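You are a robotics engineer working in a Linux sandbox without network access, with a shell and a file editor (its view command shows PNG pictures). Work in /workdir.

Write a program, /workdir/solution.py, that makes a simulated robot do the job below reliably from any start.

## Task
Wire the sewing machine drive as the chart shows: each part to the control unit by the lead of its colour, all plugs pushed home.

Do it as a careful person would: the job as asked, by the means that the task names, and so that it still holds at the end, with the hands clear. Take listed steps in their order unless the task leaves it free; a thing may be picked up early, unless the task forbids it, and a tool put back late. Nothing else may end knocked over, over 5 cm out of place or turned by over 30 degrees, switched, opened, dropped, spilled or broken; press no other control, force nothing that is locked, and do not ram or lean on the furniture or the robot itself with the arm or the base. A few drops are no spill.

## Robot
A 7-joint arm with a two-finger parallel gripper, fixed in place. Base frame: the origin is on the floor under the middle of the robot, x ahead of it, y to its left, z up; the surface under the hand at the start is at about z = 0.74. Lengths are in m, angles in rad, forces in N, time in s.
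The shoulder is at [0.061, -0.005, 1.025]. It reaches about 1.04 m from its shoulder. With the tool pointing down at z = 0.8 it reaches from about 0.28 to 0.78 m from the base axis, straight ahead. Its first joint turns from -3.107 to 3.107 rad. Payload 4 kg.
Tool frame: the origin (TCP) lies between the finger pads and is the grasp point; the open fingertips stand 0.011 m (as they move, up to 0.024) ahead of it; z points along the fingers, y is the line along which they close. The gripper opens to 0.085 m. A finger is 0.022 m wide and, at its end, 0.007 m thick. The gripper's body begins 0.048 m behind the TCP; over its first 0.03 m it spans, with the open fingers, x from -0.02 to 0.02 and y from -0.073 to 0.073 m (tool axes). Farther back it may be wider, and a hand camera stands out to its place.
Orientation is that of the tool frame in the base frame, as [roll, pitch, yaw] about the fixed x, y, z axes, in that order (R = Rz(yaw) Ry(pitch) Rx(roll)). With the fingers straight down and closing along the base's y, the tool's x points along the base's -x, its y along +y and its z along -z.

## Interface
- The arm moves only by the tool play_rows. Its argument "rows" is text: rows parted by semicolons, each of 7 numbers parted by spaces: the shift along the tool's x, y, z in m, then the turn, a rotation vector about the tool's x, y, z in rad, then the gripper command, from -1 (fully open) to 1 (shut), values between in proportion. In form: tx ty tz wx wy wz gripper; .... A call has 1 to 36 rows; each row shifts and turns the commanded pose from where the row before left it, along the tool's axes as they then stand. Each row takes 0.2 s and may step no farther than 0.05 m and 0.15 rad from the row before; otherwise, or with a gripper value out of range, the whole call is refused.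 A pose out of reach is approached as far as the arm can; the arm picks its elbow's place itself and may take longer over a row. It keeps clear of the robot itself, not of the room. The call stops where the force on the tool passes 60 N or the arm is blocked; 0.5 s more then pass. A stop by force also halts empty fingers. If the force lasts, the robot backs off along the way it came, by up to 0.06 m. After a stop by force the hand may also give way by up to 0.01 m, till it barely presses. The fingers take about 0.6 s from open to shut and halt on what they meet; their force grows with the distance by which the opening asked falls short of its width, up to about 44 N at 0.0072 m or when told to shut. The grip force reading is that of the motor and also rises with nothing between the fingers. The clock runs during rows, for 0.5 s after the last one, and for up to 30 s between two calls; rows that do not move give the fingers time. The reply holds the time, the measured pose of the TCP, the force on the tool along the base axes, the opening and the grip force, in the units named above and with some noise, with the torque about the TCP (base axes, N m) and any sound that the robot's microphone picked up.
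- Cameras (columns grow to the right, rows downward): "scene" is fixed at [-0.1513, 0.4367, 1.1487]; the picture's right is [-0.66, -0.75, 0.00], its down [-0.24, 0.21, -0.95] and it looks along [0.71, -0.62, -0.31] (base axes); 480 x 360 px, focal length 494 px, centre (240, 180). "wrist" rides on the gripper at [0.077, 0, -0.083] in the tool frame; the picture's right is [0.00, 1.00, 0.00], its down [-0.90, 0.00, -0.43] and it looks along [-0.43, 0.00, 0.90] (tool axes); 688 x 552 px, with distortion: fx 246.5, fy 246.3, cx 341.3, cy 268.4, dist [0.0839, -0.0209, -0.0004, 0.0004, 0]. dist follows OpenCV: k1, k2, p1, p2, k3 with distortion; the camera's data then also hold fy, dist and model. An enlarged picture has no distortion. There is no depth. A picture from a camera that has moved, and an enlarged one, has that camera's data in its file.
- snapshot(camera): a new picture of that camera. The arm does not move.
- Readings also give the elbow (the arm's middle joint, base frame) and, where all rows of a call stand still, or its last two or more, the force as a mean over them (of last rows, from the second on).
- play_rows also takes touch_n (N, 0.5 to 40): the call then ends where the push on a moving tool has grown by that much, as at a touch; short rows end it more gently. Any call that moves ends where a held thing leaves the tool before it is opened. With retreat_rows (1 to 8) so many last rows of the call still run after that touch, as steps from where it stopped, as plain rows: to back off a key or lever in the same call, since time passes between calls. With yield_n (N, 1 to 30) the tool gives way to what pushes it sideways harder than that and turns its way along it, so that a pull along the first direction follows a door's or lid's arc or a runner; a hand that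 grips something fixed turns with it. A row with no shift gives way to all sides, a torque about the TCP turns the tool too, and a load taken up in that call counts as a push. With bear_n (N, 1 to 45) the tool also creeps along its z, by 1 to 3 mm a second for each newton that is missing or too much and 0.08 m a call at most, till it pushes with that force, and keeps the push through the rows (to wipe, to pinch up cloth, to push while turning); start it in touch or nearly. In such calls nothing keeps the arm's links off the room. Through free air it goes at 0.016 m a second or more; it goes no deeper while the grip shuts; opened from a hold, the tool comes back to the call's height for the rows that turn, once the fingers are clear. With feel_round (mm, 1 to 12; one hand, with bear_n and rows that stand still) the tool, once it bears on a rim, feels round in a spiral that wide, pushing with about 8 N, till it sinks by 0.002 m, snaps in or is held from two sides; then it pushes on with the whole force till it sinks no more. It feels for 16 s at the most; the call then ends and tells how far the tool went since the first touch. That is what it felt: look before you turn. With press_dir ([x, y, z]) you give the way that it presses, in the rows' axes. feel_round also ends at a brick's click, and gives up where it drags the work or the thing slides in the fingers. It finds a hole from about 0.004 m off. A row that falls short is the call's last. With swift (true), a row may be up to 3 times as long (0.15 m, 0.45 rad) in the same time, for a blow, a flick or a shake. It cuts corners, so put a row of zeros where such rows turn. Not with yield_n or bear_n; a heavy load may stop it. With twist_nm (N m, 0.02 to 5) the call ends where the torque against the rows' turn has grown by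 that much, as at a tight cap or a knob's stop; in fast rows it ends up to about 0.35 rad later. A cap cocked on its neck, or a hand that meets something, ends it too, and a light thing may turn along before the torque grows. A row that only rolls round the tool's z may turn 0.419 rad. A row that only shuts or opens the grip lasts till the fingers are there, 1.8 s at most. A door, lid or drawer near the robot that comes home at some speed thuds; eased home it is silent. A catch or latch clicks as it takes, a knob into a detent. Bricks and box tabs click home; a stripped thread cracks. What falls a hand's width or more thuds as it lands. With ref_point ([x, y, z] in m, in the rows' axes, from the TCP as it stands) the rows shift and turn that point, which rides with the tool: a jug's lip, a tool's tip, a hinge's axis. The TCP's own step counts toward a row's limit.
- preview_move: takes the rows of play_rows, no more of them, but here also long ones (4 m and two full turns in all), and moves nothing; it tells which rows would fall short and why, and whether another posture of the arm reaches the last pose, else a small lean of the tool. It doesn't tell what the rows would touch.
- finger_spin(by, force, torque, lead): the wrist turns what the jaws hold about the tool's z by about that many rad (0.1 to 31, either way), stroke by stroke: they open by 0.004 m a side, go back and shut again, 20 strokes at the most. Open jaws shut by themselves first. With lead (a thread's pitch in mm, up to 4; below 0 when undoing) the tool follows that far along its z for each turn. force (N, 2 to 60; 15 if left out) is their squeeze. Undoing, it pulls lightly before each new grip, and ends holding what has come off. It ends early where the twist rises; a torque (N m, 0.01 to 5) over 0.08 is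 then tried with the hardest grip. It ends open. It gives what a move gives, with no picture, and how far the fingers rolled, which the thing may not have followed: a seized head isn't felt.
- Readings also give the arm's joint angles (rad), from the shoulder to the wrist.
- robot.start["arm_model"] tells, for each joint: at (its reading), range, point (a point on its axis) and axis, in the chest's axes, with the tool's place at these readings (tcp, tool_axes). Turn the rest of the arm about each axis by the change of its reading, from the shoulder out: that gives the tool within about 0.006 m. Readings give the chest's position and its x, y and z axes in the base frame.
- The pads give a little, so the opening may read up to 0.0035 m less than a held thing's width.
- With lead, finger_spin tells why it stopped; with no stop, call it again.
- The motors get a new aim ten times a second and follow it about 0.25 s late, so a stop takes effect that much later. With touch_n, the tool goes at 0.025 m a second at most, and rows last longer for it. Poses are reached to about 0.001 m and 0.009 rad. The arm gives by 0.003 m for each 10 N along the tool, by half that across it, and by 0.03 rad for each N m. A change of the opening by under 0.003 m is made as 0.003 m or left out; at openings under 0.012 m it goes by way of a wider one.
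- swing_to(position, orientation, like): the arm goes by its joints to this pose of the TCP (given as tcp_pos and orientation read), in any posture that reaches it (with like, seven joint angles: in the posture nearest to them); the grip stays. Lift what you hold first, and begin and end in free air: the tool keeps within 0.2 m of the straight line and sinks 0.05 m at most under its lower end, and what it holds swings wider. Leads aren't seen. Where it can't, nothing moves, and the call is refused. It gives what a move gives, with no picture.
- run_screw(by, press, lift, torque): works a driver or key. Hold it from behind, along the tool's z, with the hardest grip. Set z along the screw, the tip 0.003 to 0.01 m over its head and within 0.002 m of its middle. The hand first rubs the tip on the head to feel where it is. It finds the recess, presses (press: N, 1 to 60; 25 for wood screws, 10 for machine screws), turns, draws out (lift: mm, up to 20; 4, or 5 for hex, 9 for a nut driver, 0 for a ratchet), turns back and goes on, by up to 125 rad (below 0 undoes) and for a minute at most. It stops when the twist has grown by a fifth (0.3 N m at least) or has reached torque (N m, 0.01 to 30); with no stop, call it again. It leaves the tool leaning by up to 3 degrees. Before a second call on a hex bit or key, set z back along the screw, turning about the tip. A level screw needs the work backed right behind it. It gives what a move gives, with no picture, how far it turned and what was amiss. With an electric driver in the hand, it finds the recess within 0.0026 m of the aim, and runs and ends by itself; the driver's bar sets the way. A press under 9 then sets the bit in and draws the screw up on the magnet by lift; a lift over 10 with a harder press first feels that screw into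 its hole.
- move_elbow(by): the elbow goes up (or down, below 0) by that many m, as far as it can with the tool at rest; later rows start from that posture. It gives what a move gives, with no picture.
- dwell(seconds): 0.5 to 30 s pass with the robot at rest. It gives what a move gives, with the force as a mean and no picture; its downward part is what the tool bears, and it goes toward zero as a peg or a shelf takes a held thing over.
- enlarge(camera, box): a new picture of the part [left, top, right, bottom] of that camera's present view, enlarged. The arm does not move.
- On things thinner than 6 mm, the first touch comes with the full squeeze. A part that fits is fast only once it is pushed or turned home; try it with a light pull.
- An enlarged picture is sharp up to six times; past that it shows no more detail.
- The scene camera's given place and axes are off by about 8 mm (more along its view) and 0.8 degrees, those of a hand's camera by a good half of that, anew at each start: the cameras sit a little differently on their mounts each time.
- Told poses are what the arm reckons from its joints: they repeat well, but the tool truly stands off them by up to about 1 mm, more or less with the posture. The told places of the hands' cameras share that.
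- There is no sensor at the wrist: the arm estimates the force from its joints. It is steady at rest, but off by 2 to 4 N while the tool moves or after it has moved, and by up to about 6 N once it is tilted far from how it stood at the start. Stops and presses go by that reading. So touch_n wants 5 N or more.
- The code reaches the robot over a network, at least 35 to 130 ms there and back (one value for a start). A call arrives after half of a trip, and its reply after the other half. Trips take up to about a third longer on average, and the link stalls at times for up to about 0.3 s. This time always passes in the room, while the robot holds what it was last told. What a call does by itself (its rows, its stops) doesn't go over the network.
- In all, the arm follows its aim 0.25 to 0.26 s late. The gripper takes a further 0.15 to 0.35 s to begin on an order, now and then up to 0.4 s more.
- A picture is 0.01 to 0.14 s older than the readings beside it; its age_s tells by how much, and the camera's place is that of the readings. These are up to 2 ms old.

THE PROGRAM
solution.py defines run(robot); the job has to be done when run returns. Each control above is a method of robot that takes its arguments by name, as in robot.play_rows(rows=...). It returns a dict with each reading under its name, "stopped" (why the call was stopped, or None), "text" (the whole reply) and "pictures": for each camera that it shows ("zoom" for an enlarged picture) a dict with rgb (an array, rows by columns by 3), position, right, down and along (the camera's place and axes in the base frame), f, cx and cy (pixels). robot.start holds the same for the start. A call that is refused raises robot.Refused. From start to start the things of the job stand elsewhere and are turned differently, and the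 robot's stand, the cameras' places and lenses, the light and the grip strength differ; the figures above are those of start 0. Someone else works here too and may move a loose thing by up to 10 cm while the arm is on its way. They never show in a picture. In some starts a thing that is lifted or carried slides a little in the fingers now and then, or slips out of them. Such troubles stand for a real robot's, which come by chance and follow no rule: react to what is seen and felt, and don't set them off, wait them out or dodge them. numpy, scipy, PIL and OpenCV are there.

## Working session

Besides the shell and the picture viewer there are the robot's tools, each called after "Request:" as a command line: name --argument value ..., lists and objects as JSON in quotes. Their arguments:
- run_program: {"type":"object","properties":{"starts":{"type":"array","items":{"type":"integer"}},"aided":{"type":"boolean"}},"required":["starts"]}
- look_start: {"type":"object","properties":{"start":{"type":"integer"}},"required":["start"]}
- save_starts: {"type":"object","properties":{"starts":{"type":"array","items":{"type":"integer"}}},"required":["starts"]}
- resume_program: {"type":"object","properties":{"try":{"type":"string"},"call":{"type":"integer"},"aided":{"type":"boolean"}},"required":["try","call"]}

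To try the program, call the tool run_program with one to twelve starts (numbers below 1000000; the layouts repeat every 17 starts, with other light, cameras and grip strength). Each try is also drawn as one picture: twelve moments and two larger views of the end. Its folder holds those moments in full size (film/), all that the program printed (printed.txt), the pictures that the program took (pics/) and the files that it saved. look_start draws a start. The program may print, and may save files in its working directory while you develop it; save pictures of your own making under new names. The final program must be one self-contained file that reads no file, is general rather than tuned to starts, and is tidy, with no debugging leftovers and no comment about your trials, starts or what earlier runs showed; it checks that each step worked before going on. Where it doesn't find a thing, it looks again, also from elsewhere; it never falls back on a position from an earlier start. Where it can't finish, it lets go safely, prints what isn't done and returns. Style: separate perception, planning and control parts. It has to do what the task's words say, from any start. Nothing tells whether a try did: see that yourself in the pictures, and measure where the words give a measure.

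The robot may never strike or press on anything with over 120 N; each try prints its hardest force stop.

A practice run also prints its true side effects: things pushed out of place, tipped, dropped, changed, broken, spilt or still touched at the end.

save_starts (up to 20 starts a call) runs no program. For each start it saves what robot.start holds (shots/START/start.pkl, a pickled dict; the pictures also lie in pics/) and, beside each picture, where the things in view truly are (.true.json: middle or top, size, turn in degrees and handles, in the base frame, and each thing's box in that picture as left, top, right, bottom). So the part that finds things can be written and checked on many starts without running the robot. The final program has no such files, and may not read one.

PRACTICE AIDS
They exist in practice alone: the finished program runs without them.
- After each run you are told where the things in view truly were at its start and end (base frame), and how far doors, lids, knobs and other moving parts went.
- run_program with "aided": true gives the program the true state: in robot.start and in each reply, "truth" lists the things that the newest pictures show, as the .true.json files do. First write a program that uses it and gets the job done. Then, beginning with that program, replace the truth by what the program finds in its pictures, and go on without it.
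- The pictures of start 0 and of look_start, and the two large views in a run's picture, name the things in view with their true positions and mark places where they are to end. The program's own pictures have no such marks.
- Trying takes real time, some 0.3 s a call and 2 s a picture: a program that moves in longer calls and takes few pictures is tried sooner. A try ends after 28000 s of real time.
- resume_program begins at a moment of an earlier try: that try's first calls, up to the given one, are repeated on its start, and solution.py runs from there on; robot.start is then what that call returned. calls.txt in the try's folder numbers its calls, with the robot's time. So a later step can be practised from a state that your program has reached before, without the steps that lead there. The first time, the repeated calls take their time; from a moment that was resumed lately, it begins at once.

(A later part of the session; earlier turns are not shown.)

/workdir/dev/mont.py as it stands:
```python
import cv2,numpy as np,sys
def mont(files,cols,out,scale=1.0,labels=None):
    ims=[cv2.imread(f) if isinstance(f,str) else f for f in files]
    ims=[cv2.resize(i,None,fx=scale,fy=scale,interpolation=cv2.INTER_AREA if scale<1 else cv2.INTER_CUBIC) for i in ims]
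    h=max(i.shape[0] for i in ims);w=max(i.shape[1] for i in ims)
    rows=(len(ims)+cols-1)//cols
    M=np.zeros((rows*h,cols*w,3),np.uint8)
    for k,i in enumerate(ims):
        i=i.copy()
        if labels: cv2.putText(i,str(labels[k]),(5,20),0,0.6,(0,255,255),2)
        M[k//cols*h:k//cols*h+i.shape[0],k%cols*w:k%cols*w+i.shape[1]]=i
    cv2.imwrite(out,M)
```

View /workdir/dev/m1.png

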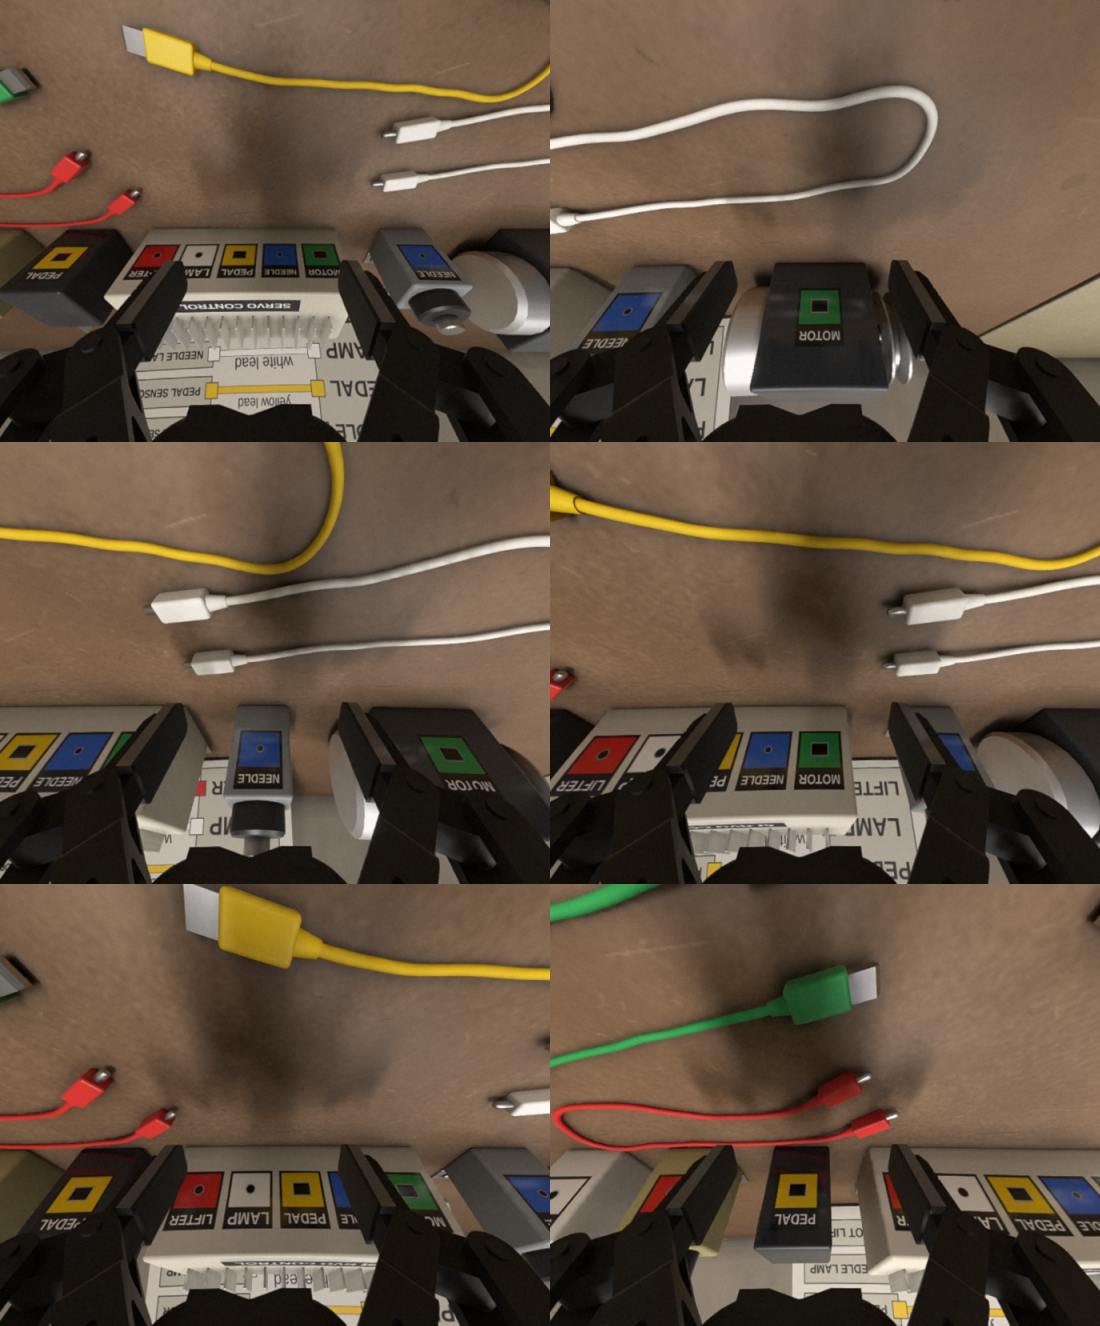

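View /workdir/dev/m2.png

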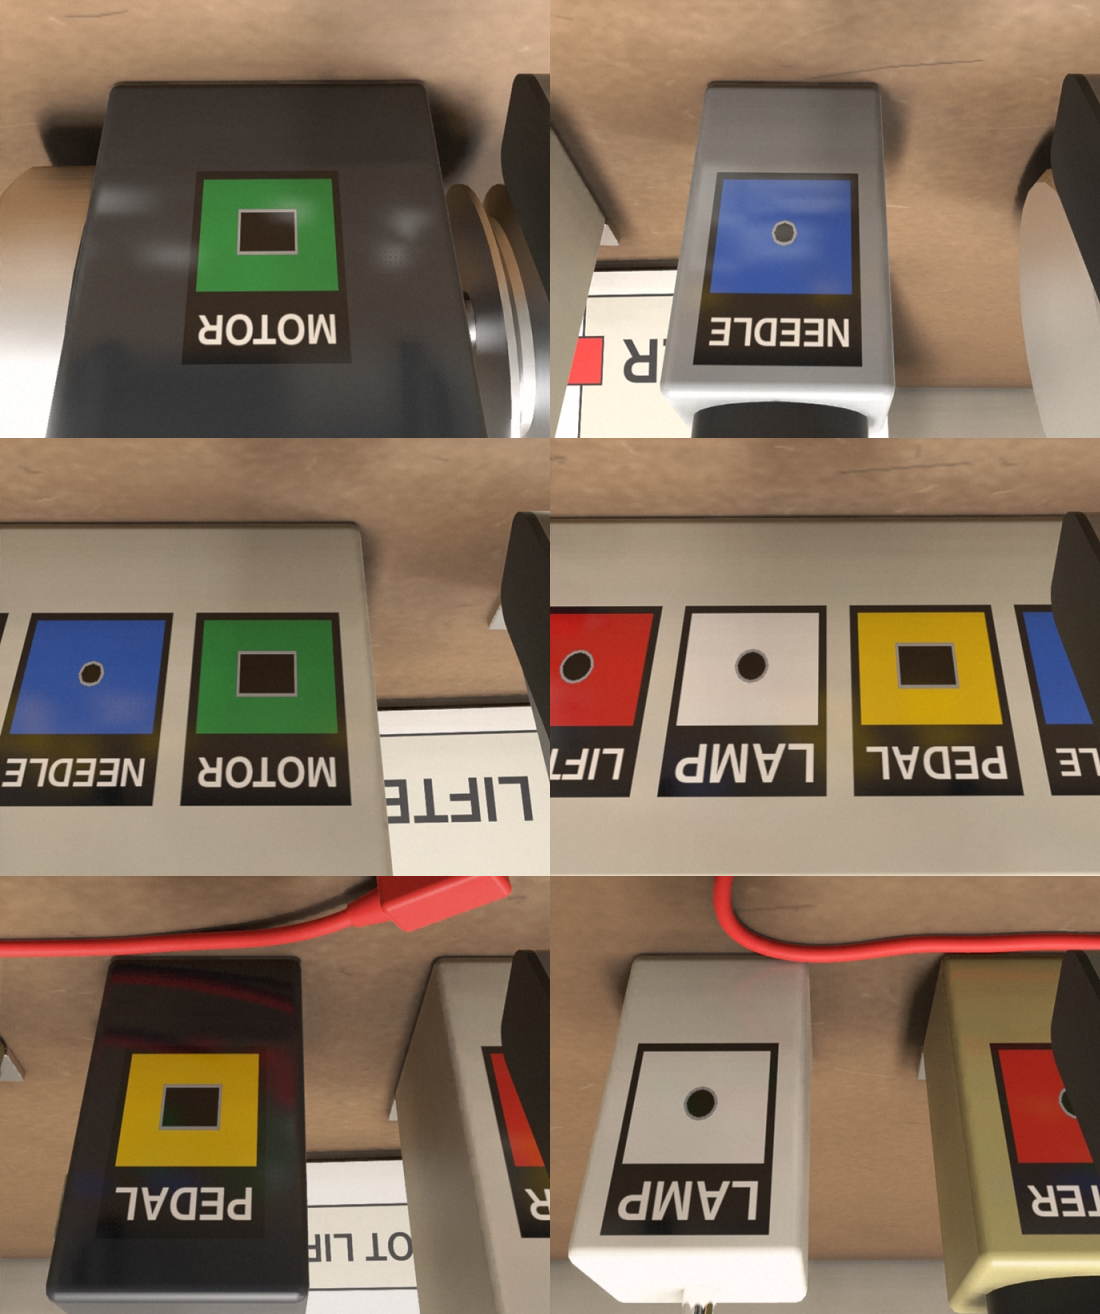

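View /workdir/runs/004_start0/b0.png

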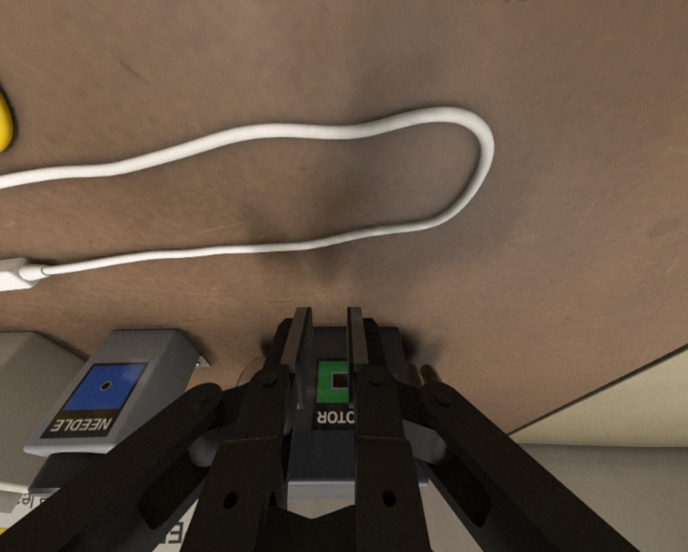

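```bash
cd /workdir; cat > dev/geo1.py <<'E'
import pickle,numpy as np,cv2
from scipy.ndimage import map_coordinates
from scipy.optimize import least_squares
d='runs/004_start0/'
def quad(img,seed):
    lab=cv2.GaussianBlur(img,(0,0),1.0).astype(float)
    c=lab[seed[1],seed[0]]
    m=(np.linalg.norm(lab-c,axis=2)<0.38*np.linalg.norm(c)).astype(np.uint8)
    n,l=cv2.connectedComponents(m,connectivity=4)
    m=(l==l[seed[1],seed[0]]).astype(np.uint8)
    cs,_=cv2.findContours(m,cv2.RETR_EXTERNAL,cv2.CHAIN_APPROX_NONE)
    q=cv2.approxPolyDP(cv2.convexHull(cs[0]),8,True)[:,0].astype(float)
    assert len(q)==4,q
    g=img.astype(float)@(c/np.linalg.norm(c))
    L=[]
    for i in range(4):
        a,b=q[i],q[(i+1)%4]; t=(b-a)/np.linalg.norm(b-a); nn=np.array([t[1],-t[0]])
        P=[]
        for s in np.linspace(.1,.9,30):
            o=np.arange(-4,4.01,.25); p=a+(b-a)*s+o[:,None]*nn
            v=map_coordinates(g,[p[:,1],p[:,0]],order=1); dv=np.abs(np.gradient(v)); w=np.clip(dv-0.3*dv.max(),0,None)
            P.append(a+(b-a)*s+nn*(w@o)/w.sum())
        vx,vy,x,y=cv2.fitLine(np.array(P,np.float32),cv2.DIST_HUBER,0,.01,.01)[:,0]
        L.append(np.cross([x,y,1],[x+vx,y+vy,1]))
    Q=np.array([np.cross(L[i-1],L[i]) for i in range(4)]);Q=Q[:,:2]/Q[:,2:]
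    c=Q.mean(0); return Q[np.argsort(np.arctan2(*(Q-c).T[::-1]))]
obs={'motor':('cz0',(268,340)),'needle':('cz1',(230,340)),'cg':('cz2',(268,340)),'cb':('cz2',(70,340)),'cw':('cz3',(200,330)),'cy':('cz3',(420,340)),'pedal':('cz4',(180,340)),'lamp':('cz6',(130,340))}
for k,(n,seed) in obs.items():
    pic,r,_=pickle.load(open(d+n+'.pkl','rb'))
    Q=quad(pic['rgb'],seed)
    R=np.array([pic['right'],pic['down'],pic['along']])
    def res(x,w):
        c=x[:3];u=np.array([-np.sin(x[3]),np.cos(x[3]),0]);v=np.array([0,0,1.])
        P=np.array([c+u*a*w/2+v*b*x[4]/2 for a,b in [(-1,-1),(1,-1),(1,1),(-1,1)]])
        C=(P-pic['position'])@R.T
        return (C[:,:2]/C[:,2:]*pic['f']+[pic['cx'],pic['cy']]-Q).ravel()
    for w in [0.028]:
        s=least_squares(res,[0.58,pic['position'][1],0.77,0,0.03],args=(w,))
        print(k,w,s.x.round(4),np.abs(s.fun).max().round(2))
print({k:v for k,v in pic.items() if k!='rgb'})
E
python3 dev/geo1.py
```

```text
Traceback (most recent call last):
  File "/workdir/dev/geo1.py", line 30, in <module>
    Q=quad(pic['rgb'],seed)
  File "/workdir/dev/geo1.py", line 13, in quad
    assert len(q)==4,q
           ^^^^^^^^^
AssertionError: [[414. 226.]
 [421. 363.]
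 [245. 364.]
 [172. 325.]
 [177. 302.]
 [256. 224.]]
```

```bash
cd /workdir; sed -i 's/m=(np.linalg.norm(lab-c,axis=2)<0.38\*np.linalg.norm(c))/m=(np.linalg.norm(lab-c,axis=2)<0.28*np.linalg.norm(c))/; s/obs=.*/obs={"motor":("cz0",(268,340)),"needle":("cz1",(230,340)),"cg":("cz2",(268,340)),"cb":("cz2",(70,340)),"cw":("cz3",(200,330)),"cy":("cz3",(420,340)),"pedal":("cz4",(180,340)),"lamp":("cz6",(130,340))}/; s/    Q=quad(pic\[.rgb.\],seed)/    try: Q=quad(pic["rgb"],seed)\n    except AssertionError: print(k,"fail"); continue/' dev/geo1.py; python3 dev/geo1.py
```

```text
motor 0.028 [0.5473 0.199  0.7972 0.0065 0.0225] 0.17
needle 0.028 [0.5478 0.0503 0.7969 0.0067 0.0229] 0.23
cg 0.028 [ 0.5481 -0.0518  0.7966  0.0062  0.0228] 0.19
cb 0.028 [ 0.5467 -0.088   0.7972  0.0081  0.0226] 0.14
cw 0.028 [ 0.5478 -0.1758  0.797   0.0031  0.0228] 0.09
cy 0.028 [ 0.5482 -0.1393  0.7968  0.006   0.0228] 0.17
pedal 0.028 [ 0.5477 -0.3082  0.7969  0.0061  0.0227] 0.12
lamp 0.028 [ 0.5477 -0.497   0.7971  0.0091  0.0227] 0.16
{'position': array([ 0.4002, -0.4699,  0.8519]), 'right': array([ 1.8e-03,  1.0e+00, -7.0e-04]), 'down': array([ 0.7024, -0.0008,  0.7119]), 'along': array([ 0.7119, -0.0018, -0.7024]), 'f': 859.7, 'cx': 348.4, 'cy': -102.2, 'age_s': 0.038}
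```

```bash
cd /workdir; cat >> dev/geo1.py <<'E'
D=[]
for k,(n,seed) in obs.items():
    pic,r,_=pickle.load(open(d+n+'.pkl','rb')); D.append((k,pic,quad(pic['rgb'],seed)))
def res(x):
    out=[]
    X,Z,w,h,pitch,yaw=x[:6]
    ys=dict(motor=x[6],needle=x[7],cg=x[8],cb=x[8]-pitch,cy=x[8]-2*pitch,cw=x[8]-3*pitch,pedal=x[9],lamp=x[10])
    for k,pic,Q in D:
        R=np.array([pic['right'],pic['down'],pic['along']])
        c=np.array([X,ys[k],Z]);u=np.array([-np.sin(yaw),np.cos(yaw),0]);v=np.array([0,0,1.])
        P=np.array([c+u*a*w/2+v*b*h/2 for a,b in [(-1,-1),(1,-1),(1,1),(-1,1)]])
        C=(P-pic['position'])@R.T
        out.append((C[:,:2]/C[:,2:]*pic['f']+[pic['cx'],pic['cy']]-Q).ravel())
    return np.concatenate(out)
s=least_squares(res,[0.57,0.78,0.032,0.026,0.04,0,0.2,0.05,-0.05,-0.3,-0.5])
print(s.x.round(4),np.abs(s.fun).max())
E
python3 dev/geo1.py | tail -2; cat > dev/kin.py <<'E'
import pickle,numpy as np
from scipy.spatial.transform import Rotation as Rot
for st in [0,3,7]:
    s=pickle.load(open(f'shots/{st}/start.pkl','rb'));m=s['arm_model']
    at=np.array(m['at']);P=np.array(m['point']);A=np.array(m['axis']);A/=np.linalg.norm(A,axis=1)[:,None]
    R=np.eye(3);t=np.zeros(3)
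    print(st)
    for i in range(7):
        print((R@P[i]+t).round(4),(R@A[i]).round(4))
        Ri=Rot.from_rotvec(A[i]*(0-at[i])).as_matrix()
        t=t+R@(P[i]-Ri@P[i]);R=R@Ri
    print((R@np.array(m['tcp'])+t).round(4),(R@np.array(m['tool_axes']).T).round(3))
E
python3 dev/kin.py
```

```text
[ 0.5703  0.7887  0.0323  0.0262  0.0421  0.0052  0.1987  0.0488 -0.0521
 -0.3111 -0.5012] 0.9327705500269872
0
[ 0.06    0.     -0.1284] [0. 0. 1.]
[ 0.06   -0.0054  0.    ] [0. 1. 0.]
[ 0.0599 -0.0118  0.2104] [ 0. -0. -1.]
[ 0.0599 -0.0053  0.4208] [ 1.e-04  1.e+00 -0.e+00]
[0.0599 0.001  0.6292] [ 0.  0. -1.]
[0.0599 0.0012 0.7352] [1.e-04 1.e+00 0.e+00]
[0.0599 0.0014 0.9027] [-1.e-04  1.e-04 -1.e+00]
[0.0599 0.0014 1.0448] [[-1. -0.  0.]
 [ 0. -1. -0.]
 [ 0. -0.  1.]]
3
[ 0.06    0.     -0.1284] [0. 0. 1.]
[ 0.06   -0.0054  0.    ] [-1.e-04  1.e+00  0.e+00]
[ 0.06   -0.0117  0.2104] [-1.e-04 -0.e+00 -1.e+00]
[ 0.0601 -0.0054  0.4208] [ 0.  1. -0.]
[0.0601 0.001  0.6292] [-0. -0. -1.]
[0.06   0.0012 0.7352] [ 0.e+00  1.e+00 -1.e-04]
[0.06   0.0013 0.9027] [ 0. -0. -1.]
[0.06   0.0013 1.0447] [[-1. -0. -0.]
 [ 0. -1.  0.]
 [-0.  0.  1.]]
7
[ 0.06    0.     -0.1284] [0. 0. 1.]
[ 0.06   -0.0053 -0.    ] [-1.e-04  1.e+00  0.e+00]
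[ 0.06   -0.0117  0.2104] [ 0. -0. -1.]
[ 0.06   -0.0054  0.4208] [0. 1. 0.]
[0.0601 0.001  0.6292] [-1.e-04  1.e-04 -1.e+00]
[0.0601 0.0012 0.7352] [-0.  1.  0.]
[0.0601 0.0013 0.9027] [-1.e-04  0.e+00 -1.e+00]
[0.06   0.0014 1.0447] [[-1.  0.  0.]
 [-0. -1. -0.]
 [ 0. -0.  1.]]
```

```bash
cd /workdir; cat > dev/lib0.py <<'E'
import numpy as np, cv2, pickle, time
from scipy.spatial.transform import Rotation as Rot

def pose_of(r):
    return np.array(r['tcp_pos'],float), Rot.from_euler('xyz', r['orientation']).as_matrix()

def tool_R(heading, lean, roll=0):
    f=np.array([np.cos(heading),np.sin(heading),0.]); up=np.array([0,0,1.])
    z=f*np.sin(lean)-up*np.cos(lean)
    x=-(f*np.cos(lean)+up*np.sin(lean))
    return Rot.from_rotvec(f*roll).as_matrix()@np.column_stack([x,np.cross(z,x),z])
D=np.radians
def brief(r):
    return ' '.join('%s=%s'%(k,r.get(k)) for k in ['clock','tcp_pos','orientation','ft_force','wrist_torque','grip_width','grip_force','stopped'])+' || '+' | '.join(l for l in r['text'].split('\n') if l.split(':')[0] not in ('clock','tcp_pos','orientation','ft_force','wrist_torque','grip_width','grip_force','elbow','chest position','chest axes',"joints allow a turn about the tool's z of"))
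class Arm:
    def __init__(s,robot):
        s.robot=robot; s.r=robot.start; s.g=-1; s.p,s.R=pose_of(s.r)
    def rows_to(s,p,R,step=0.045,astep=0.14):
        p0,R0=s.p,s.R
        rv=Rot.from_matrix(R0.T@R).as_rotvec()
        n=max(1,int(np.ceil(max(np.linalg.norm(p-p0)/step,np.linalg.norm(rv)/astep))))
        rows=[];Rc=R0
        for i in range(n):
            d=Rc.T@(p-p0)/n
            rows.append(list(d)+list(rv/n)+[s.g])
            Rc=Rc@Rot.from_rotvec(rv/n).as_matrix()
        return rows
    def play(s,rows,**k):
        for i in range(0,len(rows),36):
            t='; '.join(' '.join('%.6f'%v for v in r) for r in rows[i:i+36])
            s.r=s.robot.play_rows(rows=t,**k)
            print('play',len(rows),k,brief(s.r))
        return s.r
    def go(s,p,R=None,step=0.045,hold=0,**k):
        p=np.array(p,float)
        if R is None: R=s.R
        r=s.play(s.rows_to(p,R,step)+[[0]*6+[s.g]]*hold,**k); s.p,s.R=p,R
        if r['stopped'] or 'out of reach' in r['text']: s.p,s.R=pose_of(r)
        return r
    def grip(s,w):
        s.g=float(np.clip(1-2*w/0.085,-1,1)); return s.play([[0]*6+[s.g]])
    def dwell(s,t=0.5):
        s.r=s.robot.dwell(seconds=t); print('dwell',brief(s.r)); return s.r
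    def swing(s,p,R,like=None):
        k={} if like is None else {'like':list(like)}
        s.r=s.robot.swing_to(position=[float(v) for v in p],orientation=[float(v) for v in Rot.from_matrix(R).as_euler('xyz')],**k)
        s.p,s.R=np.array(p,float),R
        print('swing',brief(s.r))
    def snap(s,name,box=None,cam='wrist'):
        r=s.robot.snapshot(camera=cam) if box is None else s.robot.enlarge(camera=cam,box=[int(b) for b in box])
        pic=list(r['pictures'].values())[0]
        pickle.dump((pic,{k:v for k,v in s.r.items() if k!='pictures'},r.get('truth')),open(name+'.pkl','wb'))
        cv2.imwrite(name+'.png',pic['rgb'][:,:,::-1])
        s.last=r
        return pic
    def zoom(s,name,P,half):
        c=s.R.T@(np.array(P)-s.p)-[0.077,0,-0.083]
        x,y,z=c[1],c@[-0.9031,0,-0.4295],c@[-0.4295,0,0.9031]
        x/=z;y/=z;r2=x*x+y*y;k=1+0.0839*r2-0.0209*r2*r2
        u,v=341.3+246.5*x*k,268.4+246.3*y*k
        return s.snap(name,[max(0,u-half),max(0,v-half*.8),min(688,u+half),min(552,v+half*.8)])
    def aim(s,P,R,dist,ang=0.0):
        "put the camera so that P lies dist away, ang rad from the optical axis towards the fingers"
        a=np.array([-0.4295,0,0.9031])*np.cos(ang)+np.array([-0.9031,0,-0.4295])*np.sin(ang)
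        return np.array(P)-R@(a*dist+[0.077,0,-0.083])
E
cat dev/lib0.py > solution.py; cat >> solution.py <<'E'

def run(robot):
    a=Arm(robot)
    a.go([0.45,-0.1,0.95],tool_R(0,0))
    a.dwell();a.dwell();a.dwell()
    a.snap('full',[0,0,688,552])
    print(a.last.keys())
    P=np.array([0.57,-0.136,0.788])
    for i,(h,l,ro,dist) in enumerate([(0,20,0,0.3),(0,20,0,0.2),(35,20,0,0.2),(35,35,0,0.22),(0,38,0,0.22),(-35,35,0,0.22),(-35,20,0,0.2),(0,5,0,0.22),(0,20,25,0.22),(0,20,-25,0.22)]):
        R=tool_R(D(h),D(l),D(ro))
        p=a.aim(P,R,dist,0.1)
        a.go(p,R,hold=2);a.dwell()
        a.zoom('k%d'%i,P,0.12/dist*246)
    for j,(P,h) in enumerate([((0.413,-0.16,0.746),256),((0.349,-0.224,0.746),92),((0.493,-0.273,0.746),125),((0.462,0.017,0.746),-82)]):
        for i,(hh,l) in enumerate([(0,-15),(0,25),(50,20)]):
            R=tool_R(D(hh),D(l))
            a.go(a.aim(P,R,0.17,0.0),R,hold=2);a.dwell()
            a.zoom('p%d_%d'%(j,i),P,58)
E
```

```text
(no output)
```

Request:
run_program --starts '[0]'

```text
start 0: the program ran to its end; ended at 83 s after 71 calls; force stops 0; side effects: none; picture: runs/005_start0/film.png
truly, at the start (base frame, m): green lead middle [0.446, -0.425, 0.743]; green plug middle [0.39, -0.296, 0.746], turned 14.0 degrees; green plug middle [0.434, -0.284, 0.746], turned 14.0 degrees; blue lead middle [0.332, -0.365, 0.743]; blue plug middle [0.303, -0.225, 0.746], turned 2.0 degrees; blue plug middle [0.349, -0.224, 0.746], turned 2.0 degrees; yellow lead middle [0.409, -0.016, 0.743]; yellow plug middle [0.369, -0.149, 0.746], turned 166.0 degrees; yellow plug middle [0.413, -0.16, 0.746], turned 166.0 degrees; white lead middle [0.465, 0.156, 0.743]; white plug middle [0.462, 0.017, 0.746],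 turned -172.0 degrees; white plug middle [0.507, 0.023, 0.746], turned -172.0 degrees; red lead middle [0.542, -0.388, 0.743]; red plug middle [0.493, -0.273, 0.746], turned 35.0 degrees; red plug middle [0.531, -0.246, 0.746], turned 35.0 degrees; wiring chart middle [0.823, -0.114, 0.873], turned -85.0 degrees
truly, at the end (base frame, m): green lead middle [0.446, -0.425, 0.743]; green plug middle [0.39, -0.296, 0.746], turned 14.0 degrees; green plug middle [0.434, -0.284, 0.746], turned 14.0 degrees; blue lead middle [0.332, -0.365, 0.743]; blue plug middle [0.303, -0.225, 0.746], turned 2.0 degrees; blue plug middle [0.349, -0.224, 0.746], turned 2.0 degrees; yellow lead middle [0.409, -0.016, 0.743]; yellow plug middle [0.369, -0.149, 0.746], turned 166.0 degrees; yellow plug middle [0.413, -0.16, 0.746], turned 166.0 degrees; white lead middle [0.465, 0.156, 0.743]; white plug middle [0.462, 0.017, 0.746], turned -172.0 degrees; white plug middle [0.507, 0.023, 0.746], turned -172.0 degrees; red lead middle [0.542, -0.388, 0.743]; red plug middle [0.493, -0.273, 0.746], turned 35.0 degrees; red plug middle [0.531, -0.246, 0.746], turned 35.0 degrees; wiring chart middle [0.823, -0.114, 0.873], turned -85.0 degrees
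topped=None || mean force: [0.63, 0.02, 1.24] | joint angles: [-1.487, 0.997, -1.148, 2.021, -1.773, -0.583, -0.436]
play 9 {} clock=69.8 tcp_pos=[0.4791, -0.2884, 0.8129] orientation=[3.141, 0.351, -2.272] ft_force=[0.0, 0.0, 1.5] wrist_torque=[-0.13, 0.07, 0.05] grip_width=0.0851 grip_force=0.1 stopped=None || mean force: [-0.37, 0.47, 1.49] | joint angles: [-1.447, 1.323, -1.454, 1.585, -2.075, -1.204, 0.822]
dwell clock=70.9 tcp_pos=[0.4791, -0.2884, 0.8129] orientation=[3.141, 0.351, -2.274] ft_force=[0.0, 0.0, 1.5] wrist_torque=[-0.14, 0.07, 0.05] grip_width=0.0851 grip_force=0.0 stopped=None || mean force: [0.04, -0.01, 1.51] | joint angles: [-1.447, 1.323, -1.454, 1.585, -2.075, -1.204, 0.82]
play 10 {} clock=73.8 tcp_pos=[0.484, 0.0171, 0.8118] orientation=[-3.14, -0.26, 3.141] ft_force=[-0.9, -0.6, 0.1] wrist_torque=[0.19, -0.13, -0.13] grip_width=0.0851 grip_force=0.2 stopped=None || mean force: [-0.61, -0.23, 0.24] | joint angles: [-0.454, 0.939, -0.869, 1.606, -2.492, -1.208, -0.606]
dwell clock=74.9 tcp_pos=[0.484, 0.0168, 0.8118] orientation=[-3.14, -0.26, -3.14] ft_force=[-1.0, -0.5, 0.2] wrist_torque=[0.17, -0.15, -0.12] grip_width=0.0851 grip_force=0.0 stopped=None || mean force: [-0.94, -0.53, 0.12] | joint angles: [-0.454, 0.939, -0.869, 1.606, -2.492, -1.208, -0.604]
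play 7 {} clock=77.9 tcp_pos=[0.4358, 0.0165, 0.8105] orientation=[-3.138, 0.438, -3.142] ft_force=[-0.2, 0.0, 3.0] wrist_torque=[-0.01, 0.21, 0.0] grip_width=0.0851 grip_force=0.1 stopped=None || mean force: [-0.1, 0.03, 2.56] | joint angles: [-0.539, 0.646, -0.834, 2.478, -1.073, -0.571, -2.098]
dwell clock=79.0 tcp_pos=[0.4359, 0.0165, 0.8105] orientation=[-3.138, 0.438, -3.142] ft_force=[-0.2, 0.0, 3.0] wrist_torque=[-0.02, 0.21, 0.0] grip_width=0.0851 grip_force=0.1 stopped=None || mean force: [-0.16, -0.03, 3.0] | joint angles: [-0.539, 0.644, -0.834, 2.477, -1.073, -0.571, -2.096]
play 9 {} clock=81.5 tcp_pos=[0.4489, 0.0014, 0.8126] orientation=[-3.141, 0.349, -2.274] ft_force=[-1.1, 0.3, 1.2] wrist_torque=[-0.14, -0.09, -0.16] grip_width=0.0851 grip_force=0.0 stopped=None || mean force: [-0.92, 0.51, 1.49] | joint angles: [-0.393, 0.522, -0.192, 2.22, -0.731, 0.325, -1.353]
dwell clock=82.6 tcp_pos=[0.449, 0.0014, 0.8127] orientation=[-3.141, 0.349, -2.274] ft_force=[-1.1, 0.3, 1.2] wrist_torque=[-0.14, -0.09, -0.16] grip_width=0.0851 grip_force=0.1 stopped=None || mean force: [-1.1, 0.33, 1.24] | joint angles: [-0.393, 0.522, -0.192, 2.22, -0.733, 0.325, -1.353]
```

```bash
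cd /workdir; sed -e 's/ft_force.*stopped=None//' runs/005_start0/printed.txt | cut -c1-260 | head -30; python3 -c "
import sys;sys.path.insert(0,'dev')
from mont import *
d='runs/005_start0/'
mont([d+'full.png']+[d+'k%d.png'%n for n in range(10)],4,'dev/m1.png',0.55)
mont([d+'p%d_%d.png'%(j,i) for j in range(4) for i in range(3)],3,'dev/m2.png',0.6)
"
```

```text
play 3 {} clock=1.9 tcp_pos=[0.4496, -0.0996, 0.9497] orientation=[3.141, 0.0, -3.141]  || joint angles: [0.298, 0.377, 0.749, 1.817, -0.291, 1.061, -2.583]
dwell clock=3.0 tcp_pos=[0.4502, -0.0989, 0.9496] orientation=[3.141, 0.0, -3.141]  || mean force: [-0.18, 0.65, 1.79] | joint angles: [0.3, 0.379, 0.747, 1.815, -0.293, 1.061, -2.585]
dwell clock=4.2 tcp_pos=[0.4502, -0.0989, 0.9497] orientation=[3.141, 0.0, -3.141]  || mean force: [-0.28, 0.52, 1.83] | joint angles: [0.3, 0.379, 0.747, 1.815, -0.293, 1.061, -2.585]
dwell clock=5.2 tcp_pos=[0.4502, -0.0989, 0.9496] orientation=[3.141, 0.0, -3.141]  || mean force: [-0.29, 0.51, 1.81] | joint angles: [0.3, 0.379, 0.747, 1.815, -0.293, 1.061, -2.585]
dict_keys(['stopped', 'text', '1.06 times; it has an f, cx and cy of its own', 'pictures'])
play 5 {} clock=7.9 tcp_pos=[0.4368, -0.1358, 0.9231] orientation=[-3.136, 0.347, 3.14]  || mean force: [1.34, 0.12, 1.92] | joint angles: [0.038, 0.208, 0.59, 2.182, -0.567, 0.545, -2.166]
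dwell clock=9.0 tcp_pos=[0.4369, -0.1357, 0.9242] orientation=[-3.136, 0.349, -3.142]  || mean force: [1.04, -0.36, 2.47] | joint angles: [0.04, 0.206, 0.592, 2.182, -0.562, 0.548, -2.169]
play 5 {} clock=10.8 tcp_pos=[0.5139, -0.136, 0.8612] orientation=[3.14, 0.349, 3.138]  || mean force: [0.11, -0.82, 1.91] | joint angles: [-0.056, 0.471, 0.431, 2.054, -0.827, 0.456, -2.011]
dwell clock=11.8 tcp_pos=[0.514, -0.136, 0.8615] orientation=[3.14, 0.351, 3.138]  || mean force: [-0.17, -1.31, 2.59] | joint angles: [-0.056, 0.471, 0.431, 2.056, -0.829, 0.456, -2.011]
play 7 {} clock=14.0 tcp_pos=[0.5245, -0.1673, 0.8609] orientation=[-3.138, 0.349, -2.531]  || mean force: [-1.47, 0.26, 1.44] | joint angles: [-0.363, 0.569, 0.265, 1.829, -0.712, 0.752, -1.424]
dwell clock=15.1 tcp_pos=[0.5246, -0.1673, 0.8612] orientation=[-3.138, 0.349, -2.533]  || mean force: [-1.37, 0.15, 1.3] | joint angles: [-0.363, 0.569, 0.265, 1.831, -0.714, 0.752, -1.424]
play 4 {} clock=16.7 tcp_pos=[0.495, -0.1876, 0.8526] orientation=[3.136, 0.609, -2.531]  || mean force: [0.04, 1.06, 1.9] | joint angles: [-0.862, 0.613, -0.105, 1.958, -0.935, 0.691, -0.977]
dwell clock=17.8 tcp_pos=[0.495, -0.1876, 0.8525] orientation=[3.136, 0.609, -2.531]  || mean force: [0.06, 0.62, 1.61] | joint angles: [-0.862, 0.613, -0.105, 1.958, -0.934, 0.691, -0.977]
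play 7 {} clock=20.6 tcp_pos=[0.4757, -0.1362, 0.8475] orientation=[-3.138, 0.663, -3.136]  || mean force: [-1.9, -0.91, 2.49] | joint angles: [-0.557, 0.48, -0.014, 2.442, -2.396, 0.482, -0.232]
dwell clock=21.7 tcp_pos=[0.4757, -0.1362, 0.8474] orientation=[-3.138, 0.663, -3.136]  || mean force: [-2.15, -0.54, 2.59] | joint angles: [-0.559, 0.48, -0.014, 2.44, -2.396, 0.482, -0.232]
play 7 {} clock=24.0 tcp_pos=[0.4957, -0.0836, 0.8522] orientation=[3.141, 0.614, 2.533]  || mean force: [-1.76, -0.74, 0.81] | joint angles: [0.625, 0.546, 0.759, 2.367, -3.068, 0.154, -0.723]
dwell clock=25.1 tcp_pos=[0.4955, -0.0838, 0.852] orientation=[-3.142, 0.613, 2.532]  || mean force: [-1.61, -0.94, 0.3] | joint angles: [0.623, 0.546, 0.759, 2.367, -3.068, 0.154, -0.723]
play 4 {} clock=26.8 tcp_pos=[0.5241, -0.1044, 0.861] orientation=[-3.138, 0.349, 2.534]  || mean force: [-2.27, 0.46, 1.74] | joint angles: [0.042, 0.466, 0.211, 2.028, -2.953, -0.353, -0.642]
dwell clock=27.9 tcp_pos=[0.5242, -0.1043, 0.8612] orientation=[-3.138, 0.349, 2.534]  || mean force: [-2.53, -0.13, 2.02] | joint angles: [0.042, 0.466, 0.213, 2.028, -2.953, -0.351, -0.642]
play 7 {} clock=30.0 tcp_pos=[0.5238, -0.1361, 0.8894] orientation=[-3.141, 0.089, -3.14]  || mean force: [0.75, 0.68, 1.16] | joint angles: [-0.653, 0.585, -0.531, 1.698, -2.793, -0.866, -0.007]
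dwell clock=31.1 tcp_pos=[0.5237, -0.1361, 0.8895] orientation=[-3.141, 0.089, -3.14]  || mean force: [1.01, 0.94, 1.1] | joint angles: [-0.653, 0.583, -0.529, 1.698, -2.793, -0.866, -0.007]
play 6 {} clock=33.1 tcp_pos=[0.4987, -0.1726, 0.8659] orientation=[2.683, 0.318, 2.99]  || mean force: [-0.27, 0.7, 1.35] | joint angles: [-1.349, 0.902, -1.051, 1.803, -2.82, -0.7, 0.246]
dwell clock=34.2 tcp_pos=[0.4986, -0.1726, 0.8661] orientation=[2.684, 0.318, 2.99]  || mean force: [-0.28, 0.9, 1.4] | joint angles: [-1.349, 0.902, -1.051, 1.805, -2.82, -0.7, 0.246]
play 9 {} clock=37.0 tcp_pos=[0.4993, -0.1004, 0.8658] orientation=[-2.686, 0.318, -2.99]  || mean force: [-0.21, -0.7, 0.01] | joint angles: [0.059, 0.445, -0.002, 2.192, -1.883, -0.45, -1.131]
dwell clock=38.1 tcp_pos=[0.4993, -0.1005, 0.8657] orientation=[-2.686, 0.318, -2.99]  || mean force: [-0.5, -0.65, -0.47] | joint angles: [0.059, 0.445, -0.002, 2.192, -1.883, -0.449, -1.131]
play 8 {} clock=40.7 tcp_pos=[0.435, -0.1608, 0.8126] orientation=[3.138, -0.264, -3.14]  || mean force: [0.41, 0.32, 1.56] | joint angles: [-0.691, 0.792, -0.564, 1.689, -2.635, -1.084, -0.094]
dwell clock=41.8 tcp_pos=[0.435, -0.1609, 0.8128] orientation=[3.14, -0.262, -3.14]  || mean force: [0.35, 0.74, 1.32] | joint angles: [-0.689, 0.791, -0.562, 1.689, -2.634, -1.084, -0.096]
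play 7 {} clock=44.2 tcp_pos=[0.3862, -0.1603, 0.8113] orientation=[3.138, 0.438, -3.14]  || mean force: [0.38, 0.63, 1.32] | joint angles: [-0.904, 0.492, -0.271, 2.464, -2.323, 0.206, -0.145]
dwell clock=45.4 tcp_pos=[0.3862, -0.1604, 0.8112] orientation=[3.138, 0.438, -3.14]  || mean force: [0.43, 0.46, 1.01] | joint angles: [-0.904, 0.494, -0.271, 2.464, -2.323, 0.204, -0.145]
play 9 {} clock=47.9 tcp_pos=[0.3992, -0.1759, 0.8135] orientation=[3.142, 0.347, -2.269]  || mean force: [-0.42, 1.16, 2.12] | joint angles: [-1.504, 1.002, -1.232, 2.058, -2.234, -0.761, 0.689]
```

View /workdir/dev/m1.png

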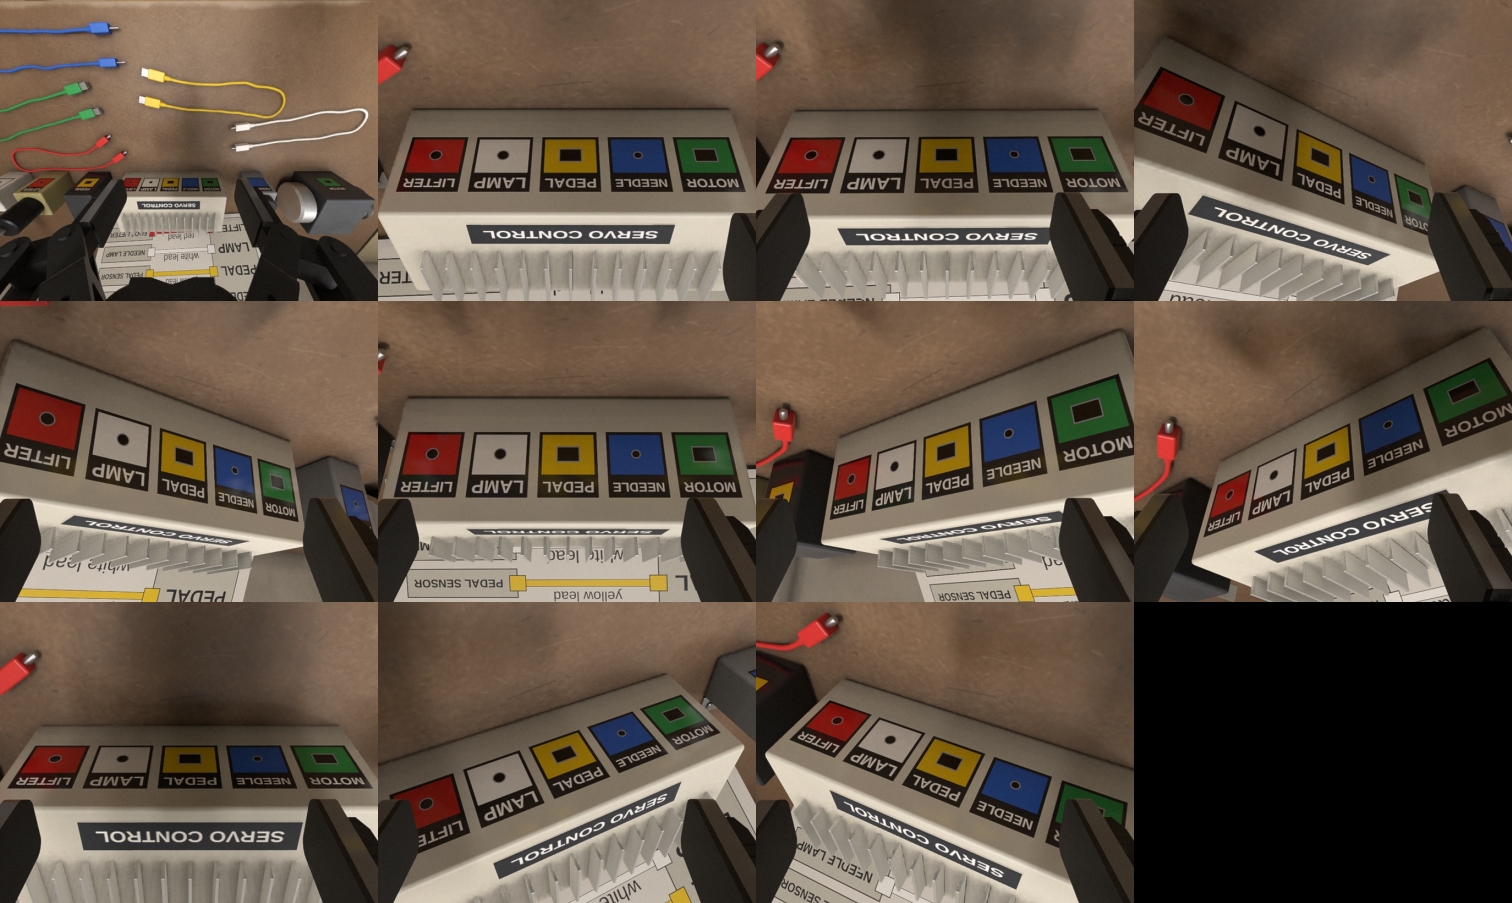

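View /workdir/dev/m2.png

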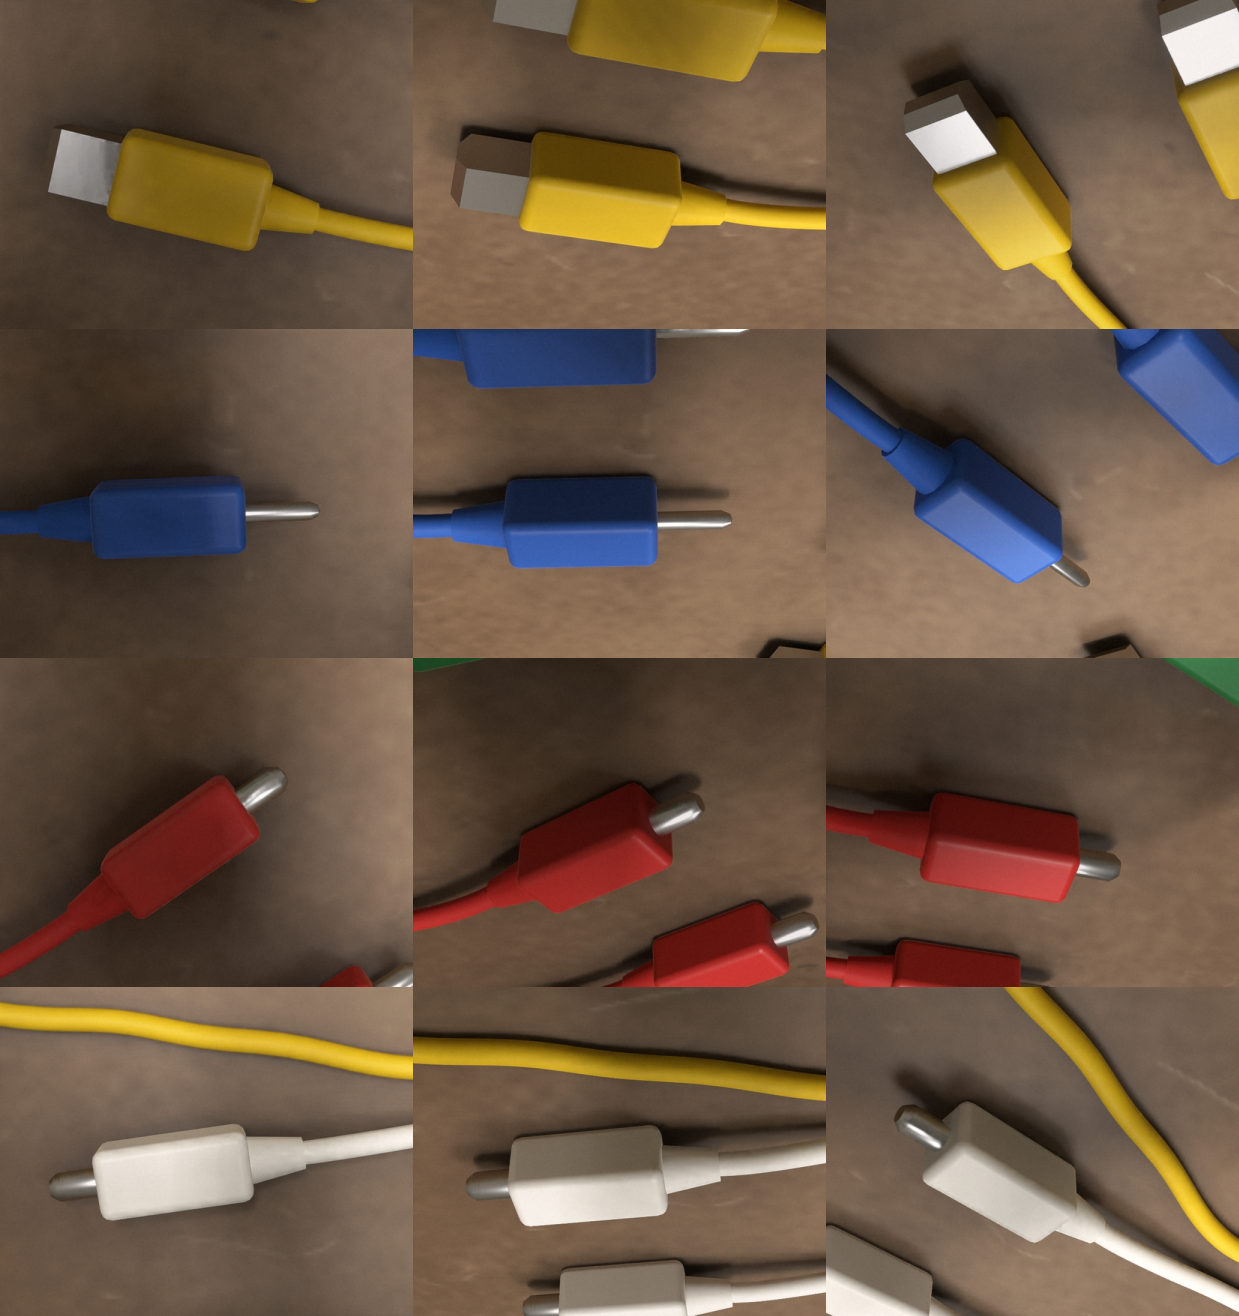

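```bash
cd /workdir; cat > dev/cal1.py <<'E'
import pickle,numpy as np,cv2
from scipy.ndimage import map_coordinates, gaussian_filter1d
from scipy.optimize import least_squares
from scipy.spatial.transform import Rotation as Rot
UP=np.array([0,0,1.])
class View:
    def __init__(s,pic,mount=np.zeros(6)):
        s.rgb=pic['rgb'];s.f=pic['f'];s.c=np.array([pic['cx'],pic['cy']])
        s.R0=Rot.from_matrix(np.array([pic['right'],pic['down'],pic['along']]).T).as_matrix();s.p0=np.array(pic['position'])
        s.set(mount)
    def set(s,m):
        s.R=s.R0@Rot.from_rotvec(m[3:6]).as_matrix();s.p=s.p0+s.R0@m[:3]
    def project(s,P):
        C=(np.asarray(P)-s.p)@s.R
        return C[...,:2]/C[...,2:]*s.f+s.c
    def rays(s,uv):
        q=(np.asarray(uv)-s.c)/s.f
        return np.concatenate([q,np.ones_like(q[...,:1])],-1)@s.R.T
    def sample(s,P):
        uv=s.project(P).astype(np.float32)
        return cv2.remap(s.rgb.astype(np.float32),uv[...,0],uv[...,1],cv2.INTER_LINEAR)
W,H=0.032,0.026
def label_edges(v,c,yaw,search=0.006):
    u=np.array([-np.sin(yaw),np.cos(yaw),0]);st=0.0002
    a=np.arange(-W/2-search-0.003,W/2+search+0.003,st);b=np.arange(-H/2-search-0.003,H/2+search+0.003,st)
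    V=v.sample(c+a[None,:,None]*u+b[:,None,None]*UP).max(2)
    w,h=int(round(W/st)),int(round(H/st));m=7
    T=np.zeros((h+2*m,w+2*m),np.float32);T[:]=-1;T[m:-m,m:-m]=1;T[2*m:-2*m,2*m:-2*m]=0
    T[T>0]/=(T>0).sum();T[T<0]/=(T<0).sum()
    S=cv2.matchTemplate(np.log(V+20),T,cv2.TM_CCORR);iy,ix=np.unravel_index(S.argmax(),S.shape)
    a0,b0=a[ix+m]+W/2-st/2,b[iy+m]+H/2-st/2
    out=[]
    for k,(n,t,hn,ht) in enumerate([(u,UP,W/2,H/2),(-u,UP,W/2,H/2),(UP,u,H/2,W/2),(-UP,u,H/2,W/2)]):
        o=np.arange(-0.0016,0.00161,0.0001);s=np.linspace(-.85,.85,12)*ht
        P=c+a0*u+b0*UP+(hn+o)[None,:,None]*n+s[:,None,None]*t
        prof=np.mean([v.sample(P+t*d).max(2) for d in np.linspace(-0.0008,0.0008,7)],0)
        g=-gaussian_filter1d(prof,1.5,axis=1,order=1)
        for i in range(len(s)):
            wg=np.clip(g[i]-0.4*g[i].max(),0,None)
            if g[i].max()>2 and wg[0]==0 and wg[-1]==0: out.append([k,*v.project(wg@P[i]/wg.sum())])
    return np.array(out),S.max()
if __name__=='__main__':
    d='runs/005_start0/'
    obs=[]
    for i in range(10):
        v=View(pickle.load(open(d+'k%d.pkl'%i,'rb'))[0])
        for j in range(5):
            e,sc=label_edges(v,np.array([0.57,-0.052-0.042*j,0.7887]),0,0.008)
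            obs.append((i,v,j,e))
    def res(x,sep=False):
        out=[]
        for i,v,j,e in obs:
            v.set(x[:6]);yaw=x[9];u=np.array([-np.sin(yaw),np.cos(yaw),0]);n=np.array([np.cos(yaw),np.sin(yaw),0])
            c=x[6:9]-u*x[10]*j
            r=v.rays(e[:,1:]+x[14:16]);P=v.p+r*(((c-v.p)@n)/(r@n))[:,None]-c
            k=e[:,0].astype(int)
            N=np.array([u,-u,UP,-UP])[k];hh=np.array([x[11],x[11],x[12],x[12]])[k]/2
            out.append(((P*N).sum(1)-hh)*1000)
        return out if sep else np.concatenate(out)
    x0=np.r_[np.zeros(6),0.57,-0.052,0.7887,0,0.042,W,H,0,0,0]
    s=least_squares(res,x0,loss='soft_l1',f_scale=0.1,x_scale='jac')
    np.set_printoptions(suppress=True,linewidth=200)
    print(s.x.round(5),np.median(np.abs(s.fun)),np.std(s.fun))
    for (i,v,j,e),r in zip(obs,res(s.x,True)):
        if j in(0,2,4): print(i,j,[round(float(np.median(r[e[:,0]==k])),2) for k in range(4)],len(e))
E
python3 dev/cal1.py
```

```text
[  0.00559  -0.00271   0.00728   0.00324  -0.00248   0.00287   0.57295  -0.04671   0.78156  -0.0002    0.04194   0.03223   0.02626 157.24287   2.31129   0.66735] 0.05284361199623701 0.7844767094172274
0 0 [-0.04, -0.09, 0.02, -0.03] 48
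0 2 [-0.05, -0.0, 0.07, 0.04] 48
0 4 [-0.04, 0.01, -0.03, 0.07] 48
1 0 [0.04, -0.19, -0.1, 0.06] 48
1 2 [0.09, -0.13, -0.1, 0.1] 48
1 4 [0.12, -0.15, -0.03, 0.05] 48
2 0 [-0.03, -0.0, -0.03, -0.04] 42
2 2 [-0.09, 0.06, 0.07, -0.0] 48
2 4 [-0.1, 0.05, 0.06, -0.03] 48
3 0 [-0.07, 0.0, 0.0, -0.09] 48
3 2 [-0.08, 0.03, 0.04, -0.05] 48
3 4 [-0.07, -0.01, 0.04, -0.06] 48
4 0 [-0.09, -0.09, -0.15, 0.03] 48
4 2 [-0.05, -0.02, -0.14, 0.01] 48
4 4 [-0.02, 0.0, -0.05, 0.17] 48
5 0 [-0.12, -0.04, 0.07, -0.14] 48
5 2 [-0.1, 0.06, 0.15, -0.15] 48
5 4 [-0.0, 0.05, 0.2, -0.16] 48
6 0 [-0.16, -0.04, -0.04, -0.02] 48
6 2 [-0.09, 0.04, 0.04, 0.01] 48
6 4 [0.01, 0.02, 0.03, -0.0] 48
7 0 [0.13, -0.26, -0.09, 0.08] 48
7 2 [0.07, -0.11, -0.01, 0.1] 48
7 4 [0.05, -0.06, 0.02, 0.03] 48
8 0 [-0.16, 0.02, 0.01, -0.11] 48
8 2 [-0.09, 0.06, 0.02, -0.01] 48
8 4 [7.79, -8.53, -0.04, 0.03] 40
9 0 [-0.05, -0.12, -0.08, -0.0] 32
9 2 [0.01, -0.04, -0.04, 0.08] 48
9 4 [0.06, -0.02, -0.07, 0.13] 48
```

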